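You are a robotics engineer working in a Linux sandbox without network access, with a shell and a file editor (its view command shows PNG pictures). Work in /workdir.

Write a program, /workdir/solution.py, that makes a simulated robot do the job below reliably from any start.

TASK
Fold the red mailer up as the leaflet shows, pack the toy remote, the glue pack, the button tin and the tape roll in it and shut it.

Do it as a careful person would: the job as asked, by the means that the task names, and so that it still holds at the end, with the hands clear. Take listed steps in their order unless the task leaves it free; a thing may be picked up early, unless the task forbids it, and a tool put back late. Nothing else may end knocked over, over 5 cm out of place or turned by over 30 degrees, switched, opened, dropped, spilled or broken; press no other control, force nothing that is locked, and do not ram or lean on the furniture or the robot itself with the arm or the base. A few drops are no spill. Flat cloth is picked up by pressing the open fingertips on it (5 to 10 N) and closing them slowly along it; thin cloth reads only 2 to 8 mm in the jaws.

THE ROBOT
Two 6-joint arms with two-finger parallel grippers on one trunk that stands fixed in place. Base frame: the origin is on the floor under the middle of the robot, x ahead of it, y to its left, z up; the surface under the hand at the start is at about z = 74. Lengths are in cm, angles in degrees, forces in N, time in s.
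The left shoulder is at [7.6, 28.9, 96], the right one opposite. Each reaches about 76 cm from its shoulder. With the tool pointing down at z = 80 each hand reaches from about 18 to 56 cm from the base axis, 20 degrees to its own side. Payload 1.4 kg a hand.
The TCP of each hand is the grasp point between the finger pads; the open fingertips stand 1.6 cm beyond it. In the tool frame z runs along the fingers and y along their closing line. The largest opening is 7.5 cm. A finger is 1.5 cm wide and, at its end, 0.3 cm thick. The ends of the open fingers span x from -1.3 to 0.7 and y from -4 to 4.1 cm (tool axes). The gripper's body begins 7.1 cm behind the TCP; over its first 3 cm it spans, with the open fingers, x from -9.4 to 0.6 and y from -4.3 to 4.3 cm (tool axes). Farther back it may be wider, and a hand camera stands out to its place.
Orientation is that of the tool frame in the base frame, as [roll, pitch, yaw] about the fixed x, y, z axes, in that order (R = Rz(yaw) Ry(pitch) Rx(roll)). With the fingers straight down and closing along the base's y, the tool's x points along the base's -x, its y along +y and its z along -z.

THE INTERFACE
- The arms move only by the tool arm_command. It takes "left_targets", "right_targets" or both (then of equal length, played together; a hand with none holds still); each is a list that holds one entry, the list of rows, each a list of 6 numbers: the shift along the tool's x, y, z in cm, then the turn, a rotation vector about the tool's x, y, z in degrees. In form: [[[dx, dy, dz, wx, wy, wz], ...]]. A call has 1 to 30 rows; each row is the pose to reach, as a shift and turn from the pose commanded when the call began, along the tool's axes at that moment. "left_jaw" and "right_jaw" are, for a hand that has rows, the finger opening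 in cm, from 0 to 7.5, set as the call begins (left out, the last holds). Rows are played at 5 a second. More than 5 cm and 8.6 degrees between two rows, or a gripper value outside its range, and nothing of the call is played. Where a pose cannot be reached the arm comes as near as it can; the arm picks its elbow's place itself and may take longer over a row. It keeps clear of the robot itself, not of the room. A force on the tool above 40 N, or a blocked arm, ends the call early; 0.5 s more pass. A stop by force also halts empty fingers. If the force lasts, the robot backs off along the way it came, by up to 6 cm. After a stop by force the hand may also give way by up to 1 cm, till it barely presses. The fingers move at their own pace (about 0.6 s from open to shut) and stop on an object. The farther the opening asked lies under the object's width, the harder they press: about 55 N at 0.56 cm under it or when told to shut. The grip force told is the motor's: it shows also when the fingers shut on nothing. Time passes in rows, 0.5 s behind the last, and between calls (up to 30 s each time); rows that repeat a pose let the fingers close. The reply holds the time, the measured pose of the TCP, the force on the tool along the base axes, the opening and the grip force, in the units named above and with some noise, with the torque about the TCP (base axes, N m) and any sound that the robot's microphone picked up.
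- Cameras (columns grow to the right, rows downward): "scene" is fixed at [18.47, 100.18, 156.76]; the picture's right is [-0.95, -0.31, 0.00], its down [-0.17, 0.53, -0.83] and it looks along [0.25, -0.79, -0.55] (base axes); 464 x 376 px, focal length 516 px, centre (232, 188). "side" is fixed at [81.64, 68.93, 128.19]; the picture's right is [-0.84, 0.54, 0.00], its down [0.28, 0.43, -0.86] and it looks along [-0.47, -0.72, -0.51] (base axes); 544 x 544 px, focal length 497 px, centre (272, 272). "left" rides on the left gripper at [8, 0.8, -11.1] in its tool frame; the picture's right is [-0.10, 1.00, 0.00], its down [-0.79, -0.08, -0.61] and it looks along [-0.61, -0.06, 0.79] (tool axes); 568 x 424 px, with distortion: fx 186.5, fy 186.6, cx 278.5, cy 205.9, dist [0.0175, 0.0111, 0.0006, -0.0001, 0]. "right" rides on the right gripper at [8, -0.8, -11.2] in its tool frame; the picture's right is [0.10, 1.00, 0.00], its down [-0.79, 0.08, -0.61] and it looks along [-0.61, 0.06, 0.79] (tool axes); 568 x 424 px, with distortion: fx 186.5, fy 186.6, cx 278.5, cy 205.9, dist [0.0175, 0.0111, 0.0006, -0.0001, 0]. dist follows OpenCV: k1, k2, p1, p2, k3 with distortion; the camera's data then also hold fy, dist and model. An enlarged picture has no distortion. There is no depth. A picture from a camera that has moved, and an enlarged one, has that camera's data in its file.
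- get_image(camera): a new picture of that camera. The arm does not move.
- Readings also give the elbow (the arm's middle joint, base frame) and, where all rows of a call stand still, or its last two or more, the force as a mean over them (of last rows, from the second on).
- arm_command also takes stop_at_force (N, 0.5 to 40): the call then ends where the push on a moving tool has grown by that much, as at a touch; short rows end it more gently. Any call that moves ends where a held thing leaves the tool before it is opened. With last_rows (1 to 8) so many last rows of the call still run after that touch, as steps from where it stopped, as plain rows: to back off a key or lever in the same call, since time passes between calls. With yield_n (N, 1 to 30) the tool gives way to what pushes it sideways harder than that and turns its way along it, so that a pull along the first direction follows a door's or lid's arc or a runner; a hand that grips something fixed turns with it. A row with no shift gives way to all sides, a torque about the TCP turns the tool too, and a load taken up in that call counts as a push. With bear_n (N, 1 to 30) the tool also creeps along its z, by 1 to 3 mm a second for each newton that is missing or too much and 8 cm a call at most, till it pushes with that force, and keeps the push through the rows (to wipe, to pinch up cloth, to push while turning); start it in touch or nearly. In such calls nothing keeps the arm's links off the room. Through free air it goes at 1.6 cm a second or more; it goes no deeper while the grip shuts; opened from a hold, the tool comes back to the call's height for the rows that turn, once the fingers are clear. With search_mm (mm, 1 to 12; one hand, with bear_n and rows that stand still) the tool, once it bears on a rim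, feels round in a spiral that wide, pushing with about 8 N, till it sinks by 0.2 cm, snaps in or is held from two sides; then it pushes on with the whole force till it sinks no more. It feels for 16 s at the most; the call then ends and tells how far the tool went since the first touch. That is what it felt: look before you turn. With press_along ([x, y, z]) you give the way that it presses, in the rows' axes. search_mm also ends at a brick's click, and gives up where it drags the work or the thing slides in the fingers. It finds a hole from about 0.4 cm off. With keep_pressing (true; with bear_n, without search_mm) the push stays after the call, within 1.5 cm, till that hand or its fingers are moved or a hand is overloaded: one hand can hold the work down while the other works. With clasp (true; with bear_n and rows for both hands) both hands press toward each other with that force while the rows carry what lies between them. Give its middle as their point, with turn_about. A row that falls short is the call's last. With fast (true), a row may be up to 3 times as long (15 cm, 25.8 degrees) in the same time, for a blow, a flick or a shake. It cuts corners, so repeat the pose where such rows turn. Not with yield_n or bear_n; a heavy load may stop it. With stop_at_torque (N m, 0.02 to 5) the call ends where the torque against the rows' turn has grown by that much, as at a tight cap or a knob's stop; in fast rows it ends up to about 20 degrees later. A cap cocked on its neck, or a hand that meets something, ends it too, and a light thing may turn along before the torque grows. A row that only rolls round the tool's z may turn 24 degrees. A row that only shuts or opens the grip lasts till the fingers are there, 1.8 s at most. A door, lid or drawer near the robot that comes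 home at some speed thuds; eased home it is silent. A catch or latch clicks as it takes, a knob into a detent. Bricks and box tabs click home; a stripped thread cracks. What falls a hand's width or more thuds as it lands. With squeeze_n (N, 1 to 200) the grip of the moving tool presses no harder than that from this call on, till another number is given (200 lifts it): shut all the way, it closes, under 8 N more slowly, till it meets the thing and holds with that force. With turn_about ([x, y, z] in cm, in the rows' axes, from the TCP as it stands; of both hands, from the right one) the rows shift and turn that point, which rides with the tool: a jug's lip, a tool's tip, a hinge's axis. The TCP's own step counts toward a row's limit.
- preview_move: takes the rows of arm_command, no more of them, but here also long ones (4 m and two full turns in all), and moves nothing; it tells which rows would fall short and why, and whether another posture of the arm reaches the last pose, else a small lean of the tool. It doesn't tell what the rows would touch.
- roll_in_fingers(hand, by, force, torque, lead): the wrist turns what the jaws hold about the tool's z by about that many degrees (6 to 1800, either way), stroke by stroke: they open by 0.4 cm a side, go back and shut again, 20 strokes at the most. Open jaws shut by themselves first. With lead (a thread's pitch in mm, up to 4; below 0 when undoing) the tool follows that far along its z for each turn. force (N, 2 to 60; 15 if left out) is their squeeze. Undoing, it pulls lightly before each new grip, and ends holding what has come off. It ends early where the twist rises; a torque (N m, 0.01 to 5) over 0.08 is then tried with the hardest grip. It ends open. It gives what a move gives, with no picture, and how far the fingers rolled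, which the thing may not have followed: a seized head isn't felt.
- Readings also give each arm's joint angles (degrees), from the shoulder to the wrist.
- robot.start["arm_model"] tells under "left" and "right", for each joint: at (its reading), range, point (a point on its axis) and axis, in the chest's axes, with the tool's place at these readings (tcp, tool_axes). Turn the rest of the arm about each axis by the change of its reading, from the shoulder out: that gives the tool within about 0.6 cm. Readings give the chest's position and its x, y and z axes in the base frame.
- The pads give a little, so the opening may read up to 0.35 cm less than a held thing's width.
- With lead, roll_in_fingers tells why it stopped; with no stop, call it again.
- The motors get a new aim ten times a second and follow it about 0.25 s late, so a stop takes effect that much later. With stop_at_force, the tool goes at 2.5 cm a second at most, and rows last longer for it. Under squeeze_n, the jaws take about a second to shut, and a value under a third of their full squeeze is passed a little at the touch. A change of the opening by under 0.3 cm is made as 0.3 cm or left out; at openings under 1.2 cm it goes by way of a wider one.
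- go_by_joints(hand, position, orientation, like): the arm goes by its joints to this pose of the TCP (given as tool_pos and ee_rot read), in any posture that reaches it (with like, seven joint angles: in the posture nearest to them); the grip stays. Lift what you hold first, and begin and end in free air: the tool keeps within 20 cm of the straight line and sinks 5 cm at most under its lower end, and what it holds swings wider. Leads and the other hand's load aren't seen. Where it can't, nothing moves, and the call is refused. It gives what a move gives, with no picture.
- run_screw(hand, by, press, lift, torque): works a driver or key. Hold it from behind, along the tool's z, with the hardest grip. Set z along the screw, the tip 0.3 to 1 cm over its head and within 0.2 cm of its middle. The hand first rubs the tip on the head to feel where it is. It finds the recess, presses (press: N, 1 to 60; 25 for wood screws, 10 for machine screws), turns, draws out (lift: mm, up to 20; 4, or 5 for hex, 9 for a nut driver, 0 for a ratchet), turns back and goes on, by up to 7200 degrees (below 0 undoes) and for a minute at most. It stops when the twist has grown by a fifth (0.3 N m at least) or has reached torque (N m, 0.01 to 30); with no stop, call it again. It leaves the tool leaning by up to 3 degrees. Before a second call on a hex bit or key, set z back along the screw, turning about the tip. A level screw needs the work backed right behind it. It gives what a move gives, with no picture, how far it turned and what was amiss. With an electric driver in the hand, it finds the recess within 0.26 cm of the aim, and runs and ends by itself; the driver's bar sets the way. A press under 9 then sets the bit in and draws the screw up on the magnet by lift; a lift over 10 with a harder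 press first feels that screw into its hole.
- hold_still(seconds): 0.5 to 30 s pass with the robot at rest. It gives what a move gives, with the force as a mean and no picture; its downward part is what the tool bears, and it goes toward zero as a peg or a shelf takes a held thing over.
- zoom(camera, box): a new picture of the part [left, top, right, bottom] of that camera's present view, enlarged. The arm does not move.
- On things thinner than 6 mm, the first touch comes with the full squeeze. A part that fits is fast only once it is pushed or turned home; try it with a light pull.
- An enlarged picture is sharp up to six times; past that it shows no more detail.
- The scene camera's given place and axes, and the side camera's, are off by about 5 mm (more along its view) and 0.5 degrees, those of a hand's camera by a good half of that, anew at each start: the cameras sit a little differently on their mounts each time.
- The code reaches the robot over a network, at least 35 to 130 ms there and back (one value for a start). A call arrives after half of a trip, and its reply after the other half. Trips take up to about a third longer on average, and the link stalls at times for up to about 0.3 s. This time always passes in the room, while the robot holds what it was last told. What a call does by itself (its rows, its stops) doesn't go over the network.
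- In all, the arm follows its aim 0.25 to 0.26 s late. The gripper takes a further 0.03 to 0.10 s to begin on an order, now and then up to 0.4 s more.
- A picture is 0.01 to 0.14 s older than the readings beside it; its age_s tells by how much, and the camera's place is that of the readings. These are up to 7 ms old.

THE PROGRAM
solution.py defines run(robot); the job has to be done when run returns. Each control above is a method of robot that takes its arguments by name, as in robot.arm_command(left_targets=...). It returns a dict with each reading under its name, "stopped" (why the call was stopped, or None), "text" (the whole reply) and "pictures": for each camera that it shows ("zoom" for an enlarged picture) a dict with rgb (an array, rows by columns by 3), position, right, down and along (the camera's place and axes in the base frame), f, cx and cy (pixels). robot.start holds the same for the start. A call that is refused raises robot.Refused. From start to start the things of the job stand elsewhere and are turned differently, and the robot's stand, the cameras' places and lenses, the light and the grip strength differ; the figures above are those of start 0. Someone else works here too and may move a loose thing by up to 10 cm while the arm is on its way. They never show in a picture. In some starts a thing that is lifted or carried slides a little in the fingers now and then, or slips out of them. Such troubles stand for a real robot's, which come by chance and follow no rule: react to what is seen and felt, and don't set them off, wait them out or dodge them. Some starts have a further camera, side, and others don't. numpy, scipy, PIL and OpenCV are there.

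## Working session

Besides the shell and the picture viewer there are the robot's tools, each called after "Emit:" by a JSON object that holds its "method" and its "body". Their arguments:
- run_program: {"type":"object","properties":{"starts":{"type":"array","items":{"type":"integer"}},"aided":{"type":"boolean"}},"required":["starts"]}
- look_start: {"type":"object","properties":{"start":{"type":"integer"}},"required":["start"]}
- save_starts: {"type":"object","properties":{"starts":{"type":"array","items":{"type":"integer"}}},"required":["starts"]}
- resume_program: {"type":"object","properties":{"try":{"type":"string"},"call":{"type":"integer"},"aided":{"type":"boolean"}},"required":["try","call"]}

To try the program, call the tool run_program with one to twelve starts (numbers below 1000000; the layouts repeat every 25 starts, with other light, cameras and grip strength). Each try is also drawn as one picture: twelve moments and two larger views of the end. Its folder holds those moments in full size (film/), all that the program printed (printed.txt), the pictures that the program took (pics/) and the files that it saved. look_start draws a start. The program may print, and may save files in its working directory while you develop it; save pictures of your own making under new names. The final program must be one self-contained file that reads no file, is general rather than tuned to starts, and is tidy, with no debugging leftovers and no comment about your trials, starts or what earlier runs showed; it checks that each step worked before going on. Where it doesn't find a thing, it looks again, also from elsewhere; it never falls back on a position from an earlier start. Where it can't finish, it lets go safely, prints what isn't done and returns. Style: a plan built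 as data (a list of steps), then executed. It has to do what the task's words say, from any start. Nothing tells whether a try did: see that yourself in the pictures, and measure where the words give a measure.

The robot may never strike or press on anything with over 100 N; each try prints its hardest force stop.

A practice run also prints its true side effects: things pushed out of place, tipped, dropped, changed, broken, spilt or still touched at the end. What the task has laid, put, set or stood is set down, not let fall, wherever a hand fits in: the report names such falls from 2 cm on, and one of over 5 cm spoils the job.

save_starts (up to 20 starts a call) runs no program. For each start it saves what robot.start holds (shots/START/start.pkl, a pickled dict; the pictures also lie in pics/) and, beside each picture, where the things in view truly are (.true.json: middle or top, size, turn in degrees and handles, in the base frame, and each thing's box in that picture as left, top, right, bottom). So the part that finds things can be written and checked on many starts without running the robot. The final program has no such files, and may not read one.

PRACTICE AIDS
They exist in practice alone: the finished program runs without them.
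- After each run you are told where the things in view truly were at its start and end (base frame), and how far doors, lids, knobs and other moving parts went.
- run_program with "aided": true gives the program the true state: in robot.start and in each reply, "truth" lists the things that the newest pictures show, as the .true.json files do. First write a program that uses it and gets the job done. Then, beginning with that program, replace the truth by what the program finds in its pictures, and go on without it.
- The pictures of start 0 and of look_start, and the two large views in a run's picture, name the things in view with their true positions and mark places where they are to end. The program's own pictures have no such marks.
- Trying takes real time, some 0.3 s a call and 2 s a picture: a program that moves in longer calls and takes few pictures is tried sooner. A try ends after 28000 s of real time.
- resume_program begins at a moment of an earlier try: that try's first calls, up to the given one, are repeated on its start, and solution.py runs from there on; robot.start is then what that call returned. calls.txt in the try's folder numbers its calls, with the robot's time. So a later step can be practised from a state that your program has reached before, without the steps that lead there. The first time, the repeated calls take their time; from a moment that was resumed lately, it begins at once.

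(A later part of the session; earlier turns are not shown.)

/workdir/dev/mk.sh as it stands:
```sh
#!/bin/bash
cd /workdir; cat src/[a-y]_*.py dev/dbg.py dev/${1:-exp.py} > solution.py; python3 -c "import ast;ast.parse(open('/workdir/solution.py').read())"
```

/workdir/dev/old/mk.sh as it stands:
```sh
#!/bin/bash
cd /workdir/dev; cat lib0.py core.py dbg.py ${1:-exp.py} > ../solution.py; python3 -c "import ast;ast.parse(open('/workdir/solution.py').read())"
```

View /tmp/o.png

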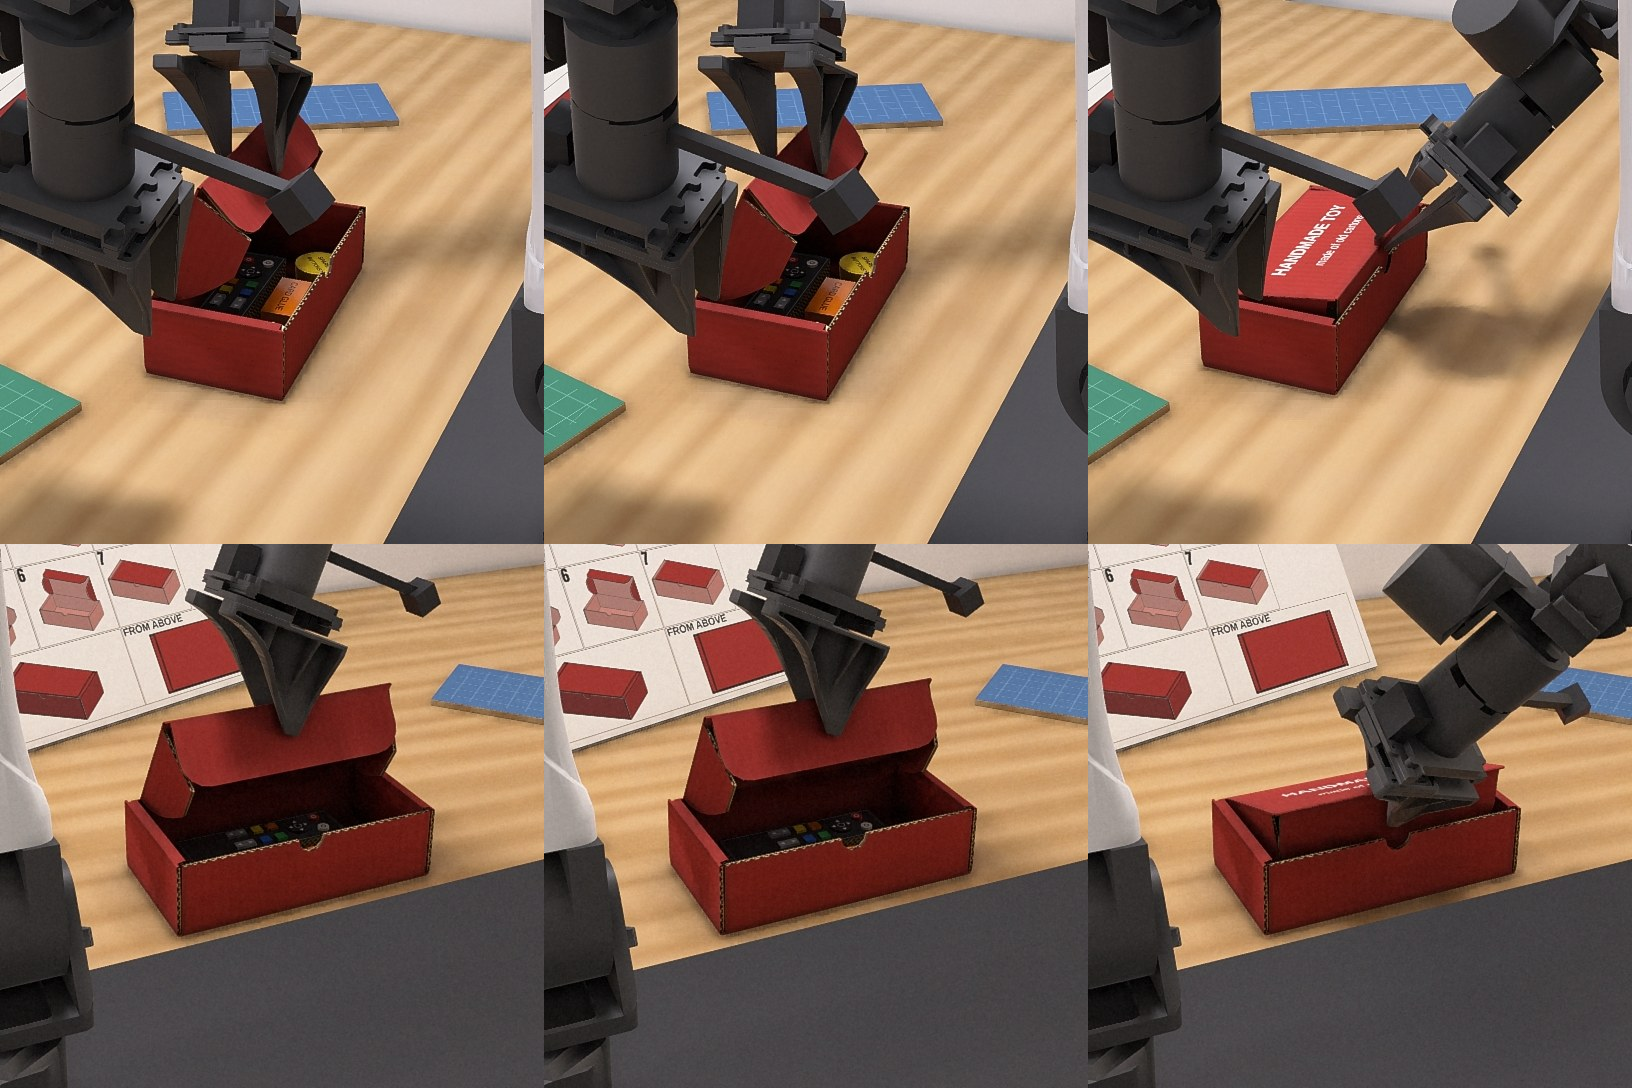

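```bash
cd /workdir; bash dev/mk.sh; head -30 dev/dry.py; for l in 0 12; do FULL=1 timeout 500 python3 dev/dry.py $l 39 0 -90 18 27 2>&1 | tail -5; done
```

```text
"""dry.py layout x y yaw [first last]: plays the plan on a fake robot, reports reach and clearance trouble"""
exec(open('/workdir/dev/base.py').read()); exec(open('/workdir/dev/model.py').read())
for _f in glob.glob('/workdir/src/y_*.py'): exec(open(_f).read())
exec(open('/workdir/dev/dbg.py').read()); os.makedirs('/tmp/dry', exist_ok=True); os.chdir('/tmp/dry')
FULL = os.environ.get('FULL'); WORST = {}
def note(kind, value, more=''):
    key = (kind, STEP[0], sys._getframe(1).f_locals.get('who', ''))
    if value < WORST.get(key, (99,))[0]: WORST[key] = (value, more)
STEP = [0]
class Fake:
    class Refused(Exception): pass
    def __init__(s, n):
        s.start = shot(n); s.K = {k: Linkage(s.start, k) for k in SIDES}
        s.T = {k: read_pose(s.start, k) for k in s.K}; s.jaw = {k: 7.5 for k in s.K}; s.held = 0.25
    def reply(s):
        r = dict(stopped=None, text='t: 0 click', t=0, pictures={}, truth=[])
        for k in s.K:
            q = s.K[k].inverse(s.T[k])[0]
            if s.job: a = s.job.arms[k]; q = a.planned
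            F = s.K[k].forward(q)[0]; r[k + '_tool_pos'] = F[:3, 3]; r[k + '_ee_rot'] = Rotation.from_matrix(F[:3, :3]).as_euler('xyz', degrees=True)
            r[k + '_joint angles'] = np.insert(q, 2, 0); r[k + '_gripper_width'] = s.jaw[k] or s.held
        return r
    def arm_command(s, **kw):
        who = caller().replace('arm_command:1<', '')
        s.held = {10: 2.6 if PLAN[STEP[0]][2] is pack else 3.7, 200: 0.85, 2: 0.85, 15: 0.7}.get(kw.get('squeeze_n'), s.held); T0 = dict(s.T); N = max(len(kw[k + '_targets'][0]) for k in s.K if k + '_targets' in kw)
        for i in range(N):
            for k in s.K:
                if k + '_targets' in kw: s.T[k] = T0[k] @ nudge(kw[k + '_targets'][0][i]); s.jaw[k] = kw.get(k + '_jaw', s.jaw[k])
            if i % 3 == 0 or i == N - 1:
                S = {k: parts(s.K[k], s.T[k], s.jaw[k])[0] for k in s.K}; LK = ('motor', 'j4', 'fore', 'upper')
BOX 27 cage_tuck:13<shut_lid:4<dry:9<<module>:80 0.8 right f+ tuck tip [-0.2  6.5 19.8]
BOX 27 cage_tuck:14<shut_lid:4<dry:9<<module>:80 0.0 right f+ tuck tip [-0.2  6.5 18.6]
BOX 27 cage_tuck:16<shut_lid:4<dry:9<<module>:80 0.0 right body tuck tip [-0.2  0.7 13. ]
BOX 27 cage_tuck:17<shut_lid:4<dry:9<<module>:80 0.0 right body tuck tip [-0.2  0.7 13. ]
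BOX 27 swing_lid:7<shut_lid:5<dry:9<<module>:80 0.0 right body tuck tip [-0.2  0.2 12.5]
BOX 27 cage_tuck:13<shut_lid:4<dry:9<<module>:80 0.8 right f+ tuck tip [-0.2  6.5 19.8]
BOX 27 cage_tuck:14<shut_lid:4<dry:9<<module>:80 0.0 right f+ tuck tip [-0.2  6.5 18.6]
BOX 27 cage_tuck:16<shut_lid:4<dry:9<<module>:80 0.0 right body tuck tip [-0.2  0.7 13. ]
BOX 27 cage_tuck:17<shut_lid:4<dry:9<<module>:80 0.0 right body tuck tip [-0.2  0.7 13. ]
BOX 27 swing_lid:7<shut_lid:5<dry:9<<module>:80 0.0 right body tuck tip [-0.2  0.2 12.5]
```

Emit:
{"method": "run_program", "body": {"starts": [0,1,2,3,4,5,6,7], "aided": true}}

```text
start 0: the program ran to its end; ended at 820 s after 653 calls; force stops 0; side effects: none; picture: runs/100_start0/film.png
truly, at the start (base frame, cm): red mailer middle [40.5, -7.3, 74.1], turned -133.0 degrees; toy remote middle [43.7, 24.8, 75.7], turned -135.0 degrees; red mailer inside top [40.8, -7.6, 74.3], turned -133.0 degrees; glue pack middle [62.0, -43.4, 75.8], turned -58.0 degrees; button tin middle [53.6, -50.5, 75.8], turned -50.0 degrees; tape roll middle [53.2, 33.6, 75.7], turned -47.0 degrees; red mailer right back ear middle [37.7, -22.3, 74.1], turned to 0.0 degrees (shut 90.0, open 0.0); red mailer right wall top middle [28.9, -19.7, 74.1], turned to 0.0 degrees (shut 90.0, open 0.0); red mailer right lid wing middle [44.5, -27.2, 74.1], turned to 0.0 degrees (shut 90.0, open 0.0); red mailer right outer wall middle [31.1, -17.3, 74.1], turned to -0.0 degrees (shut 90.0, open 0.0); red mailer right inner wall middle [26.7, -22.0, 74.1], turned to 0.0 degrees (shut 90.0, open 0.0); red mailer front wall middle [34.4, -1.6, 74.1], turned to 0.0 degrees (shut 90.0, open 0.0); red mailer left front ear middle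 [43.3, 7.7, 74.1], turned to -0.0 degrees (shut 90.0, open 0.0); red mailer back wall middle [46.6, -12.9, 74.1], turned to -0.0 degrees (shut 90.0, open 0.0); red mailer right front ear middle [25.7, -11.1, 74.1], turned to -0.0 degrees (shut 90.0, open 0.0); red mailer lid middle [52.5, -18.5, 74.1], turned to -0.0 degrees (shut 90.0, open 0.0)
truly, at the end (base frame, cm): red mailer middle [40.1, -5.3, 74.1], turned -87.0 degrees; toy remote middle [42.2, -5.1, 75.2], turned 93.0 degrees; red mailer inside top [40.5, -5.3, 74.3], turned -87.0 degrees; glue pack middle [37.9, -5.8, 75.3], turned -87.0 degrees; button tin middle [38.1, -11.3, 75.3], turned -26.0 degrees; tape roll middle [37.7, 0.4, 75.2], turned -55.0 degrees; red mailer right wall top middle [40.6, -15.8, 80.0], turned to 88.5 degrees (shut 90.0, open 0.0); red mailer left wall top middle [39.6, 5.2, 80.0], turned to 80.8 degrees (shut 90.0, open 0.0); red mailer right outer wall middle [40.6, -16.2, 77.1], turned to 89.5 degrees (shut 90.0, open 0.0); red mailer right front ear middle [37.5, -16.0, 76.9], turned to 89.5 degrees (shut 90.0, open 0.0); red mailer left outer wall middle [39.6, 5.5, 77.1], turned to 89.6 degrees (shut 90.0, open 0.0); red mailer right inner wall middle [40.6, -15.5, 77.1], turned to 90.8 degrees (shut 90.0, open 0.0); red mailer left front ear middle [36.5, 5.0, 76.9], turned to 89.5 degrees (shut 90.0, open 0.0); red mailer left inner wall middle [39.6, 4.8, 77.2], turned to 98.4 degrees (shut 90.0, open 0.0); goods board middle [44.5, 28.2, 74.4], turned 124.0 degrees; red mailer right lid wing middle [40.6, -14.6, 77.6], turned to 102.1 degrees (shut 90.0, open 0.0)
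truly, parts that move: red mailer right back ear turns from 90 (shut) to 0 (open) degrees: 0 at the start, 0 to 156.4 on the way, 89.5 at the end; red mailer right wall top turns from 90 (shut) to 0 (open) degrees: 0 at the start, 0 to 98.4 on the way, 88.5 at the end; red mailer right lid wing turns from 90 (shut) to 0 (open) degrees: 0 at the start, 0 to 172 on the way, 102.1 at the end; red mailer right outer wall turns from 90 (shut) to 0 (open) degrees: -0 at the start, -0 to 90.5 on the way, 89.5 at the end; red mailer right inner wall turns from 90 (shut) to 0 (open) degrees: 0 at the start, 0 to 110.8 on the way, 90.8 at the end; red mailer front wall turns from 90 (shut) to 0 (open) degrees: 0 at the start, 0 to 138.8 on the way, 89.2 at the end; red mailer left front ear turns from 90 (shut) to 0 (open) degrees: -0 at the start, -5.9 to 151.9 on the way, 89.5 at the end; red mailer back wall turns from 90 (shut) to 0 (open) degrees: -0 at the start, -0.5 to 91.3 on the way, 91.3 at the end
all done t 819

start 1: the program ran to its end; ended at 873 s after 683 calls; force stops 0; side effects: none; picture: runs/100_start1/film.png
truly, at the start (base frame, cm): red mailer middle [39.1, -5.5, 74.1], turned -84.0 degrees; toy remote middle [54.0, 32.5, 75.7], turned 133.0 degrees; red mailer inside top [39.5, -5.5, 74.3], turned -84.0 degrees; glue pack middle [46.4, -54.8, 75.8], turned -165.0 degrees; button tin middle [42.2, -44.6, 75.8], turned -157.0 degrees; tape roll middle [62.5, 22.7, 75.7], turned -139.0 degrees; red mailer right front ear middle [32.4, -19.2, 74.1], turned to -0.0 degrees (shut 90.0, open 0.0); red mailer front wall middle [30.8, -6.4, 74.1], turned to -0.0 degrees (shut 90.0, open 0.0); red mailer right outer wall middle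 [40.6, -19.2, 74.1], turned to -0.0 degrees (shut 90.0, open 0.0); red mailer right wall top middle [40.9, -22.4, 74.1], turned to 0.0 degrees (shut 90.0, open 0.0); red mailer right inner wall middle [41.3, -25.6, 74.1], turned to 0.0 degrees (shut 90.0, open 0.0); red mailer right back ear middle [48.6, -17.4, 74.1], turned to 0.0 degrees (shut 90.0, open 0.0); red mailer back wall middle [47.3, -4.6, 74.1], turned to -0.0 degrees (shut 90.0, open 0.0); red mailer left front ear middle [29.5, 6.4, 74.1], turned to -0.0 degrees (shut 90.0, open 0.0); red mailer left outer wall middle [37.5, 8.2, 74.1], turned to -0.0 degrees (shut 90.0, open 0.0); red mailer left inner wall middle [36.8, 14.5, 74.1], turned to 0.0 degrees (shut 90.0, open 0.0)
truly, at the end (base frame, cm): red mailer middle [40.6, 0.1, 74.1], turned -93.0 degrees; toy remote middle [43.2, 0.4, 75.2], turned 87.0 degrees; red mailer inside top [41.0, 0.1, 74.3], turned -93.0 degrees; glue pack middle [38.1, 0.3, 75.3], turned -92.0 degrees; button tin middle [37.9, -5.8, 75.3], turned -141.0 degrees; tape roll middle [38.6, 6.6, 75.2], turned -131.0 degrees; red mailer right wall top middle [40.1, -10.4, 80.0], turned to 81.6 degrees (shut 90.0, open 0.0); red mailer left wall top middle [41.1, 10.6, 80.0], turned to 84.3 degrees (shut 90.0, open 0.0); red mailer right outer wall middle [40.1, -10.7, 77.1], turned to 89.6 degrees (shut 90.0, open 0.0); red mailer right front ear middle [37.0, -10.3, 76.9], turned to 89.5 degrees (shut 90.0, open 0.0); red mailer left outer wall middle [41.1, 10.9, 77.1], turned to 89.5 degrees (shut 90.0, open 0.0); red mailer right inner wall middle [40.1, -10.0, 77.2], turned to 97.6 degrees (shut 90.0, open 0.0); red mailer left front ear middle [38.0, 10.7, 76.9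], turned to 89.5 degrees (shut 90.0, open 0.0); red mailer left inner wall middle [41.1, 10.2, 77.2], turned to 95.0 degrees (shut 90.0, open 0.0); red mailer right lid wing middle [40.2, -9.1, 77.6], turned to 102.4 degrees (shut 90.0, open 0.0); red mailer right back ear middle [43.1, -10.5, 76.9], turned to 89.5 degrees (shut 90.0, open 0.0)
truly, parts that move: red mailer right front ear turns from 90 (shut) to 0 (open) degrees: -0 at the start, -18.7 to 152.8 on the way, 89.5 at the end; red mailer front wall turns from 90 (shut) to 0 (open) degrees: -0 at the start, -0 to 143.7 on the way, 89.1 at the end; red mailer right outer wall turns from 90 (shut) to 0 (open) degrees: -0 at the start, -0 to 90.4 on the way, 89.6 at the end; red mailer right wall top turns from 90 (shut) to 0 (open) degrees: 0 at the start, 0 to 99.2 on the way, 81.6 at the end; red mailer right inner wall turns from 90 (shut) to 0 (open) degrees: 0 at the start, 0 to 105.9 on the way, 97.6 at the end; red mailer right back ear turns from 90 (shut) to 0 (open) degrees: 0 at the start, -0.4 to 158.3 on the way, 89.5 at the end; red mailer back wall turns from 90 (shut) to 0 (open) degrees: -0 at the start, -0 to 91.3 on the way, 91.3 at the end; red mailer left front ear turns from 90 (shut) to 0 (open) degrees: -0 at the start, -15.9 to 153.8 on the way, 89.5 at the end
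Trying to fold the right back ear in: the back ear springs back too far.
all done t 872

start 2: the program ran to its end; ended at 781 s after 637 calls; force stops 0; side effects: none; picture: runs/100_start2/film.png
truly, at the start (base frame, cm): red mailer middle [39.6, -1.4, 74.1], turned -82.0 degrees; toy remote middle [56.4, 33.0, 75.7], turned -11.0 degrees; red mailer inside top [40.0, -1.3, 74.3], turned -82.0 degrees; glue pack middle [49.2, -38.6, 75.8], turned -93.0 degrees; button tin middle [38.2, -39.5, 75.8], turned -85.0 degrees; tape roll middle [43.7, 35.9, 75.7], turned 77.0 degrees; red mailer right front ear middle [33.4, -15.3, 74.1], turned to -0.0 degrees (shut 90.0, open 0.0); red mailer right outer wall middle [41.6, -15.0, 74.1], turned to -0.0 degrees (shut 90.0, open 0.0); red mailer right wall top middle [42.0, -18.2, 74.1], turned to 0.0 degrees (shut 90.0, open 0.0); red mailer right inner wall middle [42.5, -21.3, 74.1], turned to 0.0 degrees (shut 90.0, open 0.0); red mailer right back ear middle [49.5, -12.9, 74.1], turned to 0.0 degrees (shut 90.0, open 0.0); red mailer front wall middle [31.4, -2.6, 74.1], turned to -0.0 degrees (shut 90.0, open 0.0); red mailer left front ear middle [29.6, 10.1, 74.1], turned to -0.0 degrees (shut 90.0, open 0.0); red mailer back wall middle [47.8, -0.2, 74.1], turned to -0.0 degrees (shut 90.0, open 0.0); red mailer left outer wall middle [37.6, 12.2, 74.1], turned to -0.0 degrees (shut 90.0, open 0.0); red mailer left wall top middle [37.1, 15.4, 74.1], turned to 0.0 degrees (shut 90.0, open 0.0)
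truly, at the end (base frame, cm): red mailer middle [40.4, 0.5, 74.1], turned -86.0 degrees; toy remote middle [42.8, 0.8, 75.2], turned -86.0 degrees; red mailer inside top [40.8, 0.6, 74.3], turned -86.0 degrees; glue pack middle [38.5, 0.0, 75.3], turned -83.0 degrees; button tin middle [38.7, -5.6, 75.3], turned -67.0 degrees; tape roll middle [38.1, 6.2, 75.2], turned 73.0 degrees; red mailer right wall top middle [41.1, -10.0, 80.0], turned to 80.6 degrees (shut 90.0, open 0.0); red mailer left wall top middle [39.8, 11.0, 80.0], turned to 80.5 degrees (shut 90.0, open 0.0); red mailer right outer wall middle [41.1, -10.3, 77.1], turned to 89.6 degrees (shut 90.0, open 0.0); red mailer right front ear middle [38.1, -10.1, 76.9], turned to 89.5 degrees (shut 90.0, open 0.0); red mailer right inner wall middle [41.1, -9.6, 77.2], turned to 98.6 degrees (shut 90.0, open 0.0); red mailer left outer wall middle [39.7, 11.4, 77.1], turned to 89.6 degrees (shut 90.0, open 0.0); red mailer right lid wing middle [41.1, -8.7, 77.6], turned to 102.4 degrees (shut 90.0, open 0.0); red mailer left front ear middle [36.7, 10.8, 76.9], turned to 89.5 degrees (shut 90.0, open 0.0); red mailer right back ear middle [44.1, -9.8, 76.9], turned to 89.5 degrees (shut 90.0, open 0.0); red mailer left inner wall middle [39.8, 10.7, 77.2], turned to 98.7 degrees (shut 90.0, open 0.0)
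truly, parts that move: red mailer right front ear turns from 90 (shut) to 0 (open) degrees: -0 at the start, -19.5 to 152 on the way, 89.5 at the end; red mailer right outer wall turns from 90 (shut) to 0 (open) degrees: -0 at the start, -0 to 90.4 on the way, 89.6 at the end; red mailer right wall top turns from 90 (shut) to 0 (open) degrees: 0 at the start, 0 to 99.2 on the way, 80.6 at the end; red mailer right inner wall turns from 90 (shut) to 0 (open) degrees: 0 at the start, 0 to 111.8 on the way, 98.6 at the end; red mailer right back ear turns from 90 (shut) to 0 (open) degrees: 0 at the start, 0 to 162.1 on the way, 89.5 at the end; red mailer front wall turns from 90 (shut) to 0 (open) degrees: -0 at the start, -0 to 144 on the way, 89.2 at the end; red mailer left front ear turns from 90 (shut) to 0 (open) degrees: -0 at the start, -17.2 to 153.6 on the way, 89.5 at the end; red mailer back wall turns from 90 (shut) to 0 (open) degrees: -0 at the start, -0.2 to 91.3 on the way, 91.2 at the end
all done t 780

start 3: the program ran to its end; ended at 838 s after 661 calls; force stops 0; side effects: none; picture: runs/100_start3/film.png
truly, at the start (base frame, cm): red mailer middle [38.8, -1.6, 74.1], turned -68.0 degrees; toy remote middle [60.8, 41.3, 75.7], turned 68.0 degrees; red mailer inside top [39.1, -1.4, 74.3], turned -68.0 degrees; glue pack middle [45.5, -34.9, 75.8], turned -104.0 degrees; button tin middle [34.5, -33.7, 75.8], turned -96.0 degrees; tape roll middle [55.5, 29.4, 75.7], turned 156.0 degrees; red mailer right front ear middle [36.1, -16.6, 74.1], turned to -0.0 degrees (shut 90.0, open 0.0); red mailer front wall middle [31.1, -4.7, 74.1], turned to -0.0 degrees (shut 90.0, open 0.0); red mailer right outer wall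 middle [44.0, -14.3, 74.1], turned to -0.0 degrees (shut 90.0, open 0.0); red mailer right wall top middle [45.2, -17.3, 74.1], turned to 0.0 degrees (shut 90.0, open 0.0); red mailer right inner wall middle [46.4, -20.2, 74.1], turned to 0.0 degrees (shut 90.0, open 0.0); red mailer left front ear middle [26.3, 7.2, 74.1], turned to -0.0 degrees (shut 90.0, open 0.0); red mailer right back ear middle [51.2, -10.4, 74.1], turned to 0.0 degrees (shut 90.0, open 0.0); red mailer back wall middle [46.5, 1.6, 74.1], turned to -0.0 degrees (shut 90.0, open 0.0); red mailer left outer wall middle [33.6, 11.2, 74.1], turned to -0.0 degrees (shut 90.0, open 0.0); goods board middle [39.5, -34.2, 74.4], turned -96.0 degrees
truly, at the end (base frame, cm): red mailer middle [39.1, 0.2, 74.1], turned -91.0 degrees; toy remote middle [41.4, 0.8, 75.2], turned -92.0 degrees; red mailer inside top [39.5, 0.1, 74.3], turned -91.0 degrees; glue pack middle [37.5, -0.3, 75.3], turned -90.0 degrees; button tin middle [36.7, -6.1, 75.3], turned -93.0 degrees; tape roll middle [36.9, 6.1, 75.2], turned 154.0 degrees; red mailer right wall top middle [38.9, -10.4, 80.0], turned to 89.5 degrees (shut 90.0, open 0.0); red mailer left wall top middle [39.3, 10.7, 80.0], turned to 80.8 degrees (shut 90.0, open 0.0); goods board middle [39.5, -34.2, 74.4], turned -96.0 degrees; red mailer right outer wall middle [38.9, -10.7, 77.1], turned to 89.5 degrees (shut 90.0, open 0.0); red mailer right front ear middle [35.9, -10.3, 76.9], turned to 89.5 degrees (shut 90.0, open 0.0); red mailer right inner wall middle [38.9, -10.0, 77.1], turned to 89.8 degrees (shut 90.0, open 0.0); red mailer left outer wall middle [39.3, 11.0, 77.1], turned to 89.6 degrees (shut 90.0, open 0.0); red mailer left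 front ear middle [36.2, 10.7, 76.9], turned to 89.5 degrees (shut 90.0, open 0.0); red mailer right lid wing middle [39.0, -9.1, 77.6], turned to 102.4 degrees (shut 90.0, open 0.0); red mailer left inner wall middle [39.3, 10.3, 77.2], turned to 98.4 degrees (shut 90.0, open 0.0)
truly, parts that move: red mailer right front ear turns from 90 (shut) to 0 (open) degrees: -0 at the start, -16.5 to 153.9 on the way, 89.5 at the end; red mailer front wall turns from 90 (shut) to 0 (open) degrees: -0 at the start, -0 to 142.7 on the way, 89.2 at the end; red mailer right outer wall turns from 90 (shut) to 0 (open) degrees: -0 at the start, -0 to 90.4 on the way, 89.5 at the end; red mailer right wall top turns from 90 (shut) to 0 (open) degrees: 0 at the start, 0 to 99.1 on the way, 89.5 at the end; red mailer right inner wall turns from 90 (shut) to 0 (open) degrees: 0 at the start, 0 to 111.4 on the way, 89.8 at the end; red mailer left front ear turns from 90 (shut) to 0 (open) degrees: -0 at the start, -13.4 to 153.6 on the way, 89.5 at the end; red mailer right back ear turns from 90 (shut) to 0 (open) degrees: 0 at the start, 0 to 163 on the way, 89.5 at the end; red mailer back wall turns from 90 (shut) to 0 (open) degrees: -0 at the start, -0.2 to 91.3 on the way, 91.2 at the end
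all done t 836

start 4: the program ran to its end; ended at 1061 s after 781 calls; force stops 0; side effects: none; picture: runs/100_start4/film.png
truly, at the start (base frame, cm): red mailer middle [46.3, 1.7, 74.1], turned -114.0 degrees; toy remote middle [58.4, 34.3, 75.7], turned -126.0 degrees; red mailer inside top [46.7, 1.5, 74.3], turned -114.0 degrees; glue pack middle [59.9, -39.2, 75.8], turned 78.0 degrees; button tin middle [70.9, -39.9, 75.8], turned 86.0 degrees; tape roll middle [66.3, 44.6, 75.7], turned -38.0 degrees; red mailer right inner wall middle [38.1, -16.7, 74.1], turned to 0.0 degrees (shut 90.0, open 0.0); red mailer right wall top middle [39.4, -13.8, 74.1], turned to 0.0 degrees (shut 90.0, open 0.0); red mailer right outer wall middle [40.7, -10.9, 74.1], turned to -0.0 degrees (shut 90.0, open 0.0); red mailer right front ear middle [33.6, -6.7, 74.1], turned to -0.0 degrees (shut 90.0, open 0.0); red mailer right back ear middle [48.6, -13.4, 74.1], turned to 0.0 degrees (shut 90.0, open 0.0); red mailer right lid wing middle [56.6, -15.8, 74.1], turned to 0.0 degrees (shut 90.0, open 0.0); red mailer front wall middle [38.8, 5.1, 74.1], turned to -0.0 degrees (shut 90.0, open 0.0); red mailer back wall middle [53.9, -1.7, 74.1], turned to -0.0 degrees (shut 90.0, open 0.0); red mailer lid middle [61.4, -5.0, 74.1], turned to -0.0 degrees (shut 90.0, open 0.0); red mailer tuck flap middle [68.5, -8.2, 74.1], turned to -0.0 degrees (shut 90.0, open 0.0)
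truly, at the end (base frame, cm): red mailer middle [42.3, -0.2, 74.1], turned -85.0 degrees; toy remote middle [44.5, 0.2, 75.2], turned 94.0 degrees; red mailer inside top [42.7, -0.2, 74.3], turned -85.0 degrees; glue pack middle [40.1, -0.6, 75.3], turned 100.0 degrees; button tin middle [39.8, -6.1, 75.3], turned 94.0 degrees; tape roll middle [39.8, 5.5, 75.2], turned -42.0 degrees; red mailer right wall top middle [43.2, -10.7, 80.0], turned to 85.4 degrees (shut 90.0, open 0.0); red mailer left wall top middle [41.3, 10.3, 80.0], turned to 85.5 degrees (shut 90.0, open 0.0); red mailer right outer wall middle [43.2, -11.0, 77.1], turned to 89.5 degrees (shut 90.0, open 0.0); red mailer left outer wall middle [41.3, 10.6, 77.1], turned to 89.5 degrees (shut 90.0, open 0.0); red mailer right lid wing middle [43.0, -9.4, 78.7], turned to 102.3 degrees (shut 90.0, open 0.0); red mailer right front ear middle [40.1, -11.0, 76.9], turned to 89.5 degrees (shut 90.0, open 0.0); red mailer left lid wing middle [41.4, 9.0, 78.7], turned to 102.4 degrees (shut 90.0, open 0.0); red mailer right inner wall middle [43.1, -10.3, 77.2], turned to 93.8 degrees (shut 90.0, open 0.0); red mailer left front ear middle [38.3, 10.0, 76.9], turned to 89.5 degrees (shut 90.0, open 0.0); red mailer left inner wall middle [41.4, 9.9, 77.2], turned to 94.0 degrees (shut 90.0, open 0.0)
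truly, parts that move: red mailer right inner wall turns from 90 (shut) to 0 (open) degrees: 0 at the start, 0 to 111.5 on the way, 93.8 at the end; red mailer right wall top turns from 90 (shut) to 0 (open) degrees: 0 at the start, 0 to 98.6 on the way, 85.4 at the end; red mailer right outer wall turns from 90 (shut) to 0 (open) degrees: -0 at the start, -0 to 90.5 on the way, 89.5 at the end; red mailer right front ear turns from 90 (shut) to 0 (open) degrees: -0 at the start, -8 to 153.9 on the way, 89.5 at the end; red mailer right back ear turns from 90 (shut) to 0 (open) degrees: 0 at the start, 0 to 157 on the way, 89.5 at the end; red mailer right lid wing turns from 90 (shut) to 0 (open) degrees: 0 at the start, -0.1 to 172 on the way, 102.3 at the end; red mailer front wall turns from 90 (shut) to 0 (open) degrees: -0 at the start, -0 to 140.2 on the way, 89.8 at the end; red mailer back wall turns from 90 (shut) to 0 (open) degrees: -0 at the start, -0 to 91.3 on the way, 89 at the end
Trying to pack the toy remote: the toy remote slipped out of the fingers.
Trying to pack the button tin: the button tin does not lie in its place.
Trying to shut the lid: the lid does not go all the way down.
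Trying to shut the lid: the lid does not go all the way down.
Trying to shut the lid: the lid does not go all the way down.
Trying to shut the lid: the lid does not go all the way down.
not done: shut the lid t 1061

start 5: the program ran to its end; ended at 834 s after 646 calls; force stops 0; side effects: none; picture: runs/100_start5/film.png
truly, at the start (base frame, cm): red mailer middle [36.1, 5.3, 74.1], turned -78.0 degrees; toy remote middle [58.0, 39.9, 75.7], turned 8.0 degrees; red mailer inside top [36.5, 5.4, 74.3], turned -78.0 degrees; glue pack middle [35.9, -40.2, 75.8], turned 152.0 degrees; button tin middle [39.5, -29.8, 75.8], turned 160.0 degrees; tape roll middle [45.1, 38.5, 75.7], turned 96.0 degrees; red mailer right front ear middle [30.7, -8.9, 74.1], turned to -0.0 degrees (shut 90.0, open 0.0); red mailer left wall top middle [32.6, 22.0, 74.1], turned to 0.0 degrees (shut 90.0, open 0.0); red mailer left outer wall middle [33.3, 18.8, 74.1], turned to -0.0 degrees (shut 90.0, open 0.0); red mailer right wall top middle [39.5, -11.3, 74.1], turned to 0.0 degrees (shut 90.0, open 0.0); red mailer left inner wall middle [32.0, 25.1, 74.1], turned to 0.0 degrees (shut 90.0, open 0.0); red mailer right inner wall middle [40.2, -14.4, 74.1], turned to 0.0 degrees (shut 90.0, open 0.0); red mailer right outer wall middle [38.9, -8.1, 74.1], turned to -0.0 degrees (shut 90.0, open 0.0); red mailer left back ear middle [41.5, 19.6, 74.1], turned to 0.0 degrees (shut 90.0, open 0.0); red mailer left front ear middle [25.5, 16.3, 74.1], turned to -0.0 degrees (shut 90.0, open 0.0); red mailer front wall middle [28.0, 3.7, 74.1], turned to -0.0 degrees (shut 90.0, open 0.0)
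truly, at the end (base frame, cm): red mailer middle [40.9, 4.9, 74.1], turned -86.0 degrees; toy remote middle [43.1, 5.9, 75.2], turned -86.0 degrees; red mailer inside top [41.3, 5.0, 74.3], turned -86.0 degrees; glue pack middle [39.1, 4.6, 75.3], turned 96.0 degrees; button tin middle [39.0, -1.1, 75.3], turned 161.0 degrees; tape roll middle [38.2, 11.0, 75.2], turned 71.0 degrees; red mailer right wall top middle [41.6, -5.6, 80.0], turned to 85.9 degrees (shut 90.0, open 0.0); red mailer left wall top middle [40.2, 15.4, 80.0], turned to 87.5 degrees (shut 90.0, open 0.0); red mailer right outer wall middle [41.7, -5.9, 77.1], turned to 89.5 degrees (shut 90.0, open 0.0); red mailer right front ear middle [38.6, -5.8, 76.9], turned to 89.5 degrees (shut 90.0, open 0.0); red mailer right inner wall middle [41.6, -5.2, 77.2], turned to 93.4 degrees (shut 90.0, open 0.0); red mailer right lid wing middle [41.6, -4.3, 77.6], turned to 102.5 degrees (shut 90.0, open 0.0); red mailer right back ear middle [44.6, -5.4, 76.9], turned to 89.5 degrees (shut 90.0, open 0.0); red mailer left outer wall middle [40.2, 15.8, 77.1], turned to 89.5 degrees (shut 90.0, open 0.0); red mailer left front ear middle [37.2, 15.2, 76.9], turned to 89.5 degrees (shut 90.0, open 0.0); red mailer left inner wall middle [40.3, 15.1, 77.1], turned to 91.8 degrees (shut 90.0, open 0.0)
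truly, parts that move: red mailer right front ear turns from 90 (shut) to 0 (open) degrees: -0 at the start, -22.5 to 152.1 on the way, 89.5 at the end; red mailer left wall top turns from 90 (shut) to 0 (open) degrees: 0 at the start, 0 to 99.4 on the way, 87.5 at the end; red mailer left outer wall turns from 90 (shut) to 0 (open) degrees: -0 at the start, -0 to 90.4 on the way, 89.5 at the end; red mailer right wall top turns from 90 (shut) to 0 (open) degrees: 0 at the start, 0 to 99.6 on the way, 85.9 at the end; red mailer left inner wall turns from 90 (shut) to 0 (open) degrees: 0 at the start, 0 to 109.6 on the way, 91.8 at the end; red mailer right inner wall turns from 90 (shut) to 0 (open) degrees: 0 at the start, 0 to 111 on the way, 93.4 at the end; red mailer right outer wall turns from 90 (shut) to 0 (open) degrees: -0 at the start, -0 to 90.5 on the way, 89.5 at the end; red mailer left back ear turns from 90 (shut) to 0 (open) degrees: 0 at the start, 0 to 165.3 on the way, 89.5 at the end
all done t 833

start 6: the program ran to its end; ended at 827 s after 638 calls; force stops 0; side effects: none; picture: runs/100_start6/film.png
truly, at the start (base frame, cm): red mailer middle [37.6, 10.7, 74.1], turned -105.0 degrees; toy remote middle [48.1, 50.1, 75.7], turned 39.0 degrees; red mailer inside top [38.0, 10.6, 74.3], turned -105.0 degrees; glue pack middle [60.0, -31.5, 75.8], turned -110.0 degrees; button tin middle [49.2, -29.2, 75.8], turned -102.0 degrees; tape roll middle [37.8, 42.2, 75.7], turned 127.0 degrees; red mailer right inner wall middle [32.5, -8.8, 74.1], turned to 0.0 degrees (shut 90.0, open 0.0); red mailer right wall top middle [33.3, -5.7, 74.1], turned to 0.0 degrees (shut 90.0, open 0.0); red mailer right outer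 wall middle [34.2, -2.6, 74.1], turned to -0.0 degrees (shut 90.0, open 0.0); red mailer right front ear middle [26.5, 0.3, 74.1], turned to -0.0 degrees (shut 90.0, open 0.0); red mailer right back ear middle [42.3, -3.8, 74.1], turned to 0.0 degrees (shut 90.0, open 0.0); red mailer left front ear middle [33.0, 25.2, 74.1], turned to -0.0 degrees (shut 90.0, open 0.0); red mailer left outer wall middle [41.1, 24.0, 74.1], turned to -0.0 degrees (shut 90.0, open 0.0); red mailer left wall top middle [41.9, 27.1, 74.1], turned to 0.0 degrees (shut 90.0, open 0.0); red mailer left inner wall middle [42.7, 30.2, 74.1], turned to 0.0 degrees (shut 90.0, open 0.0); red mailer front wall middle [29.6, 12.8, 74.1], turned to -0.0 degrees (shut 90.0, open 0.0)
truly, at the end (base frame, cm): red mailer middle [40.2, 2.5, 74.1], turned -88.0 degrees; toy remote middle [42.4, 2.6, 75.2], turned -88.0 degrees; red mailer inside top [40.6, 2.5, 74.3], turned -88.0 degrees; glue pack middle [37.9, 2.1, 75.3], turned -87.0 degrees; button tin middle [37.7, -3.7, 75.3], turned -106.0 degrees; tape roll middle [37.9, 8.4, 75.2], turned 106.0 degrees; red mailer right wall top middle [40.6, -8.0, 80.0], turned to 86.8 degrees (shut 90.0, open 0.0); red mailer left wall top middle [39.9, 13.0, 80.0], turned to 81.1 degrees (shut 90.0, open 0.0); red mailer right outer wall middle [40.6, -8.3, 77.1], turned to 89.5 degrees (shut 90.0, open 0.0); red mailer right inner wall middle [40.5, -7.6, 77.1], turned to 92.5 degrees (shut 90.0, open 0.0); red mailer left outer wall middle [39.9, 13.4, 77.1], turned to 89.6 degrees (shut 90.0, open 0.0); red mailer right lid wing middle [40.6, -6.7, 77.6], turned to 102.4 degrees (shut 90.0, open 0.0); red mailer left front ear middle [36.9, 12.9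, 76.9], turned to 89.5 degrees (shut 90.0, open 0.0); red mailer right back ear middle [43.5, -7.9, 76.9], turned to 89.5 degrees (shut 90.0, open 0.0); red mailer left inner wall middle [39.9, 12.7, 77.2], turned to 98.1 degrees (shut 90.0, open 0.0); red mailer left lid wing middle [40.0, 11.8, 77.6], turned to 102.5 degrees (shut 90.0, open 0.0)
truly, parts that move: red mailer right inner wall turns from 90 (shut) to 0 (open) degrees: 0 at the start, 0 to 111.9 on the way, 92.5 at the end; red mailer right wall top turns from 90 (shut) to 0 (open) degrees: 0 at the start, 0 to 99.4 on the way, 86.8 at the end; red mailer right outer wall turns from 90 (shut) to 0 (open) degrees: -0 at the start, -0 to 90.5 on the way, 89.5 at the end; red mailer right front ear turns from 90 (shut) to 0 (open) degrees: -0 at the start, -21.4 to 152.6 on the way, 89.5 at the end; red mailer right back ear turns from 90 (shut) to 0 (open) degrees: 0 at the start, 0 to 161 on the way, 89.5 at the end; red mailer left front ear turns from 90 (shut) to 0 (open) degrees: -0 at the start, -19.3 to 151.8 on the way, 89.5 at the end; red mailer left outer wall turns from 90 (shut) to 0 (open) degrees: -0 at the start, -0 to 90.4 on the way, 89.6 at the end; red mailer left wall top turns from 90 (shut) to 0 (open) degrees: 0 at the start, 0 to 99.2 on the way, 81.1 at the end
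all done t 826

start 7: the program ran to its end; ended at 641 s after 554 calls; force stops 0; side effects: none; picture: runs/100_start7/film.png
truly, at the start (base frame, cm): red mailer middle [47.3, -1.6, 74.1], turned -81.0 degrees; toy remote middle [59.5, 33.4, 75.7], turned 171.0 degrees; red mailer inside top [47.7, -1.5, 74.3], turned -81.0 degrees; glue pack middle [56.5, -43.6, 75.8], turned 65.0 degrees; button tin middle [67.0, -46.8, 75.8], turned 73.0 degrees; tape roll middle [72.2, 30.9, 75.7], turned -101.0 degrees; red mailer right front ear middle [41.3, -15.6, 74.1], turned to -0.0 degrees (shut 90.0, open 0.0); red mailer right outer wall middle [49.5, -15.1, 74.1], turned to -0.0 degrees (shut 90.0, open 0.0); red mailer right wall top middle [50.0, -18.3, 74.1], turned to 0.0 degrees (shut 90.0, open 0.0); red mailer front wall middle [39.1, -2.9, 74.1], turned to -0.0 degrees (shut 90.0, open 0.0); red mailer right inner wall middle [50.5, -21.5, 74.1], turned to 0.0 degrees (shut 90.0, open 0.0); red mailer right back ear middle [57.4, -13.0, 74.1], turned to 0.0 degrees (shut 90.0, open 0.0); red mailer back wall middle [55.5, -0.3, 74.1], turned to -0.0 degrees (shut 90.0, open 0.0); red mailer left front ear middle [37.2, 9.8, 74.1], turned to -0.0 degrees (shut 90.0, open 0.0); red mailer right lid wing middle [65.5, -10.6, 74.1], turned to 0.0 degrees (shut 90.0, open 0.0); red mailer left outer wall middle [45.1, 12.0, 74.1], turned to -0.0 degrees (shut 90.0, open 0.0)
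truly, at the end (base frame, cm): red mailer middle [40.7, 1.0, 74.1], turned -88.0 degrees; toy remote middle [43.1, 2.0, 75.2], turned 92.0 degrees; red mailer inside top [41.1, 1.0, 74.3], turned -88.0 degrees; glue pack middle [38.4, 1.2, 75.3], turned 97.0 degrees; button tin middle [37.8, -5.0, 75.3], turned 85.0 degrees; tape roll middle [72.2, 30.9, 75.7], turned -101.0 degrees; red mailer left lid wing middle [45.8, 13.0, 85.3], turned to 0.7 degrees (shut 90.0, open 0.0); red mailer right lid wing middle [46.5, -10.6, 85.3], turned to 0.8 degrees (shut 90.0, open 0.0); red mailer left wall top middle [40.4, 11.5, 80.0], turned to 80.4 degrees (shut 90.0, open 0.0); red mailer right wall top middle [41.0, -9.5, 80.0], turned to 88.1 degrees (shut 90.0, open 0.0); red mailer left outer wall middle [40.4, 11.9, 77.1], turned to 89.6 degrees (shut 90.0, open 0.0); red mailer right outer wall middle [41.0, -9.8, 77.1], turned to 89.5 degrees (shut 90.0, open 0.0); red mailer left front ear middle [37.3, 11.4, 76.9], turned to 89.5 degrees (shut 90.0, open 0.0); red mailer right front ear middle [37.9, -9.6, 76.9], turned to 89.5 degrees (shut 90.0, open 0.0); red mailer left inner wall middle [40.4, 11.1, 77.2], turned to 98.8 degrees (shut 90.0, open 0.0); red mailer right inner wall middle [41.0, -9.1, 77.1], turned to 91.2 degrees (shut 90.0, open 0.0)
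truly, parts that move: red mailer right front ear turns from 90 (shut) to 0 (open) degrees: -0 at the start, -6.8 to 151.3 on the way, 89.5 at the end; red mailer right outer wall turns from 90 (shut) to 0 (open) degrees: -0 at the start, -0 to 90.5 on the way, 89.5 at the end; red mailer right wall top turns from 90 (shut) to 0 (open) degrees: 0 at the start, 0 to 98.5 on the way, 88.1 at the end; red mailer front wall turns from 90 (shut) to 0 (open) degrees: -0 at the start, -0 to 139.6 on the way, 89.2 at the end; red mailer right inner wall turns from 90 (shut) to 0 (open) degrees: 0 at the start, 0 to 111.3 on the way, 91.2 at the end; red mailer right back ear turns from 90 (shut) to 0 (open) degrees: 0 at the start, 0 to 164.8 on the way, 89.5 at the end; red mailer back wall turns from 90 (shut) to 0 (open) degrees: -0 at the start, -0 to 89.3 on the way, 89.3 at the end; red mailer left front ear turns from 90 (shut) to 0 (open) degrees: -0 at the start, -6.8 to 152.2 on the way, 89.5 at the end
Trying to pack the button tin: the button tin does not lie in its place.
Trying to pack the button tin: the button tin is out of reach.
Trying to pack the button tin: the button tin is out of reach.
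Trying to pack the button tin: the button tin is out of reach.
not done: pack the button tin t 641
```

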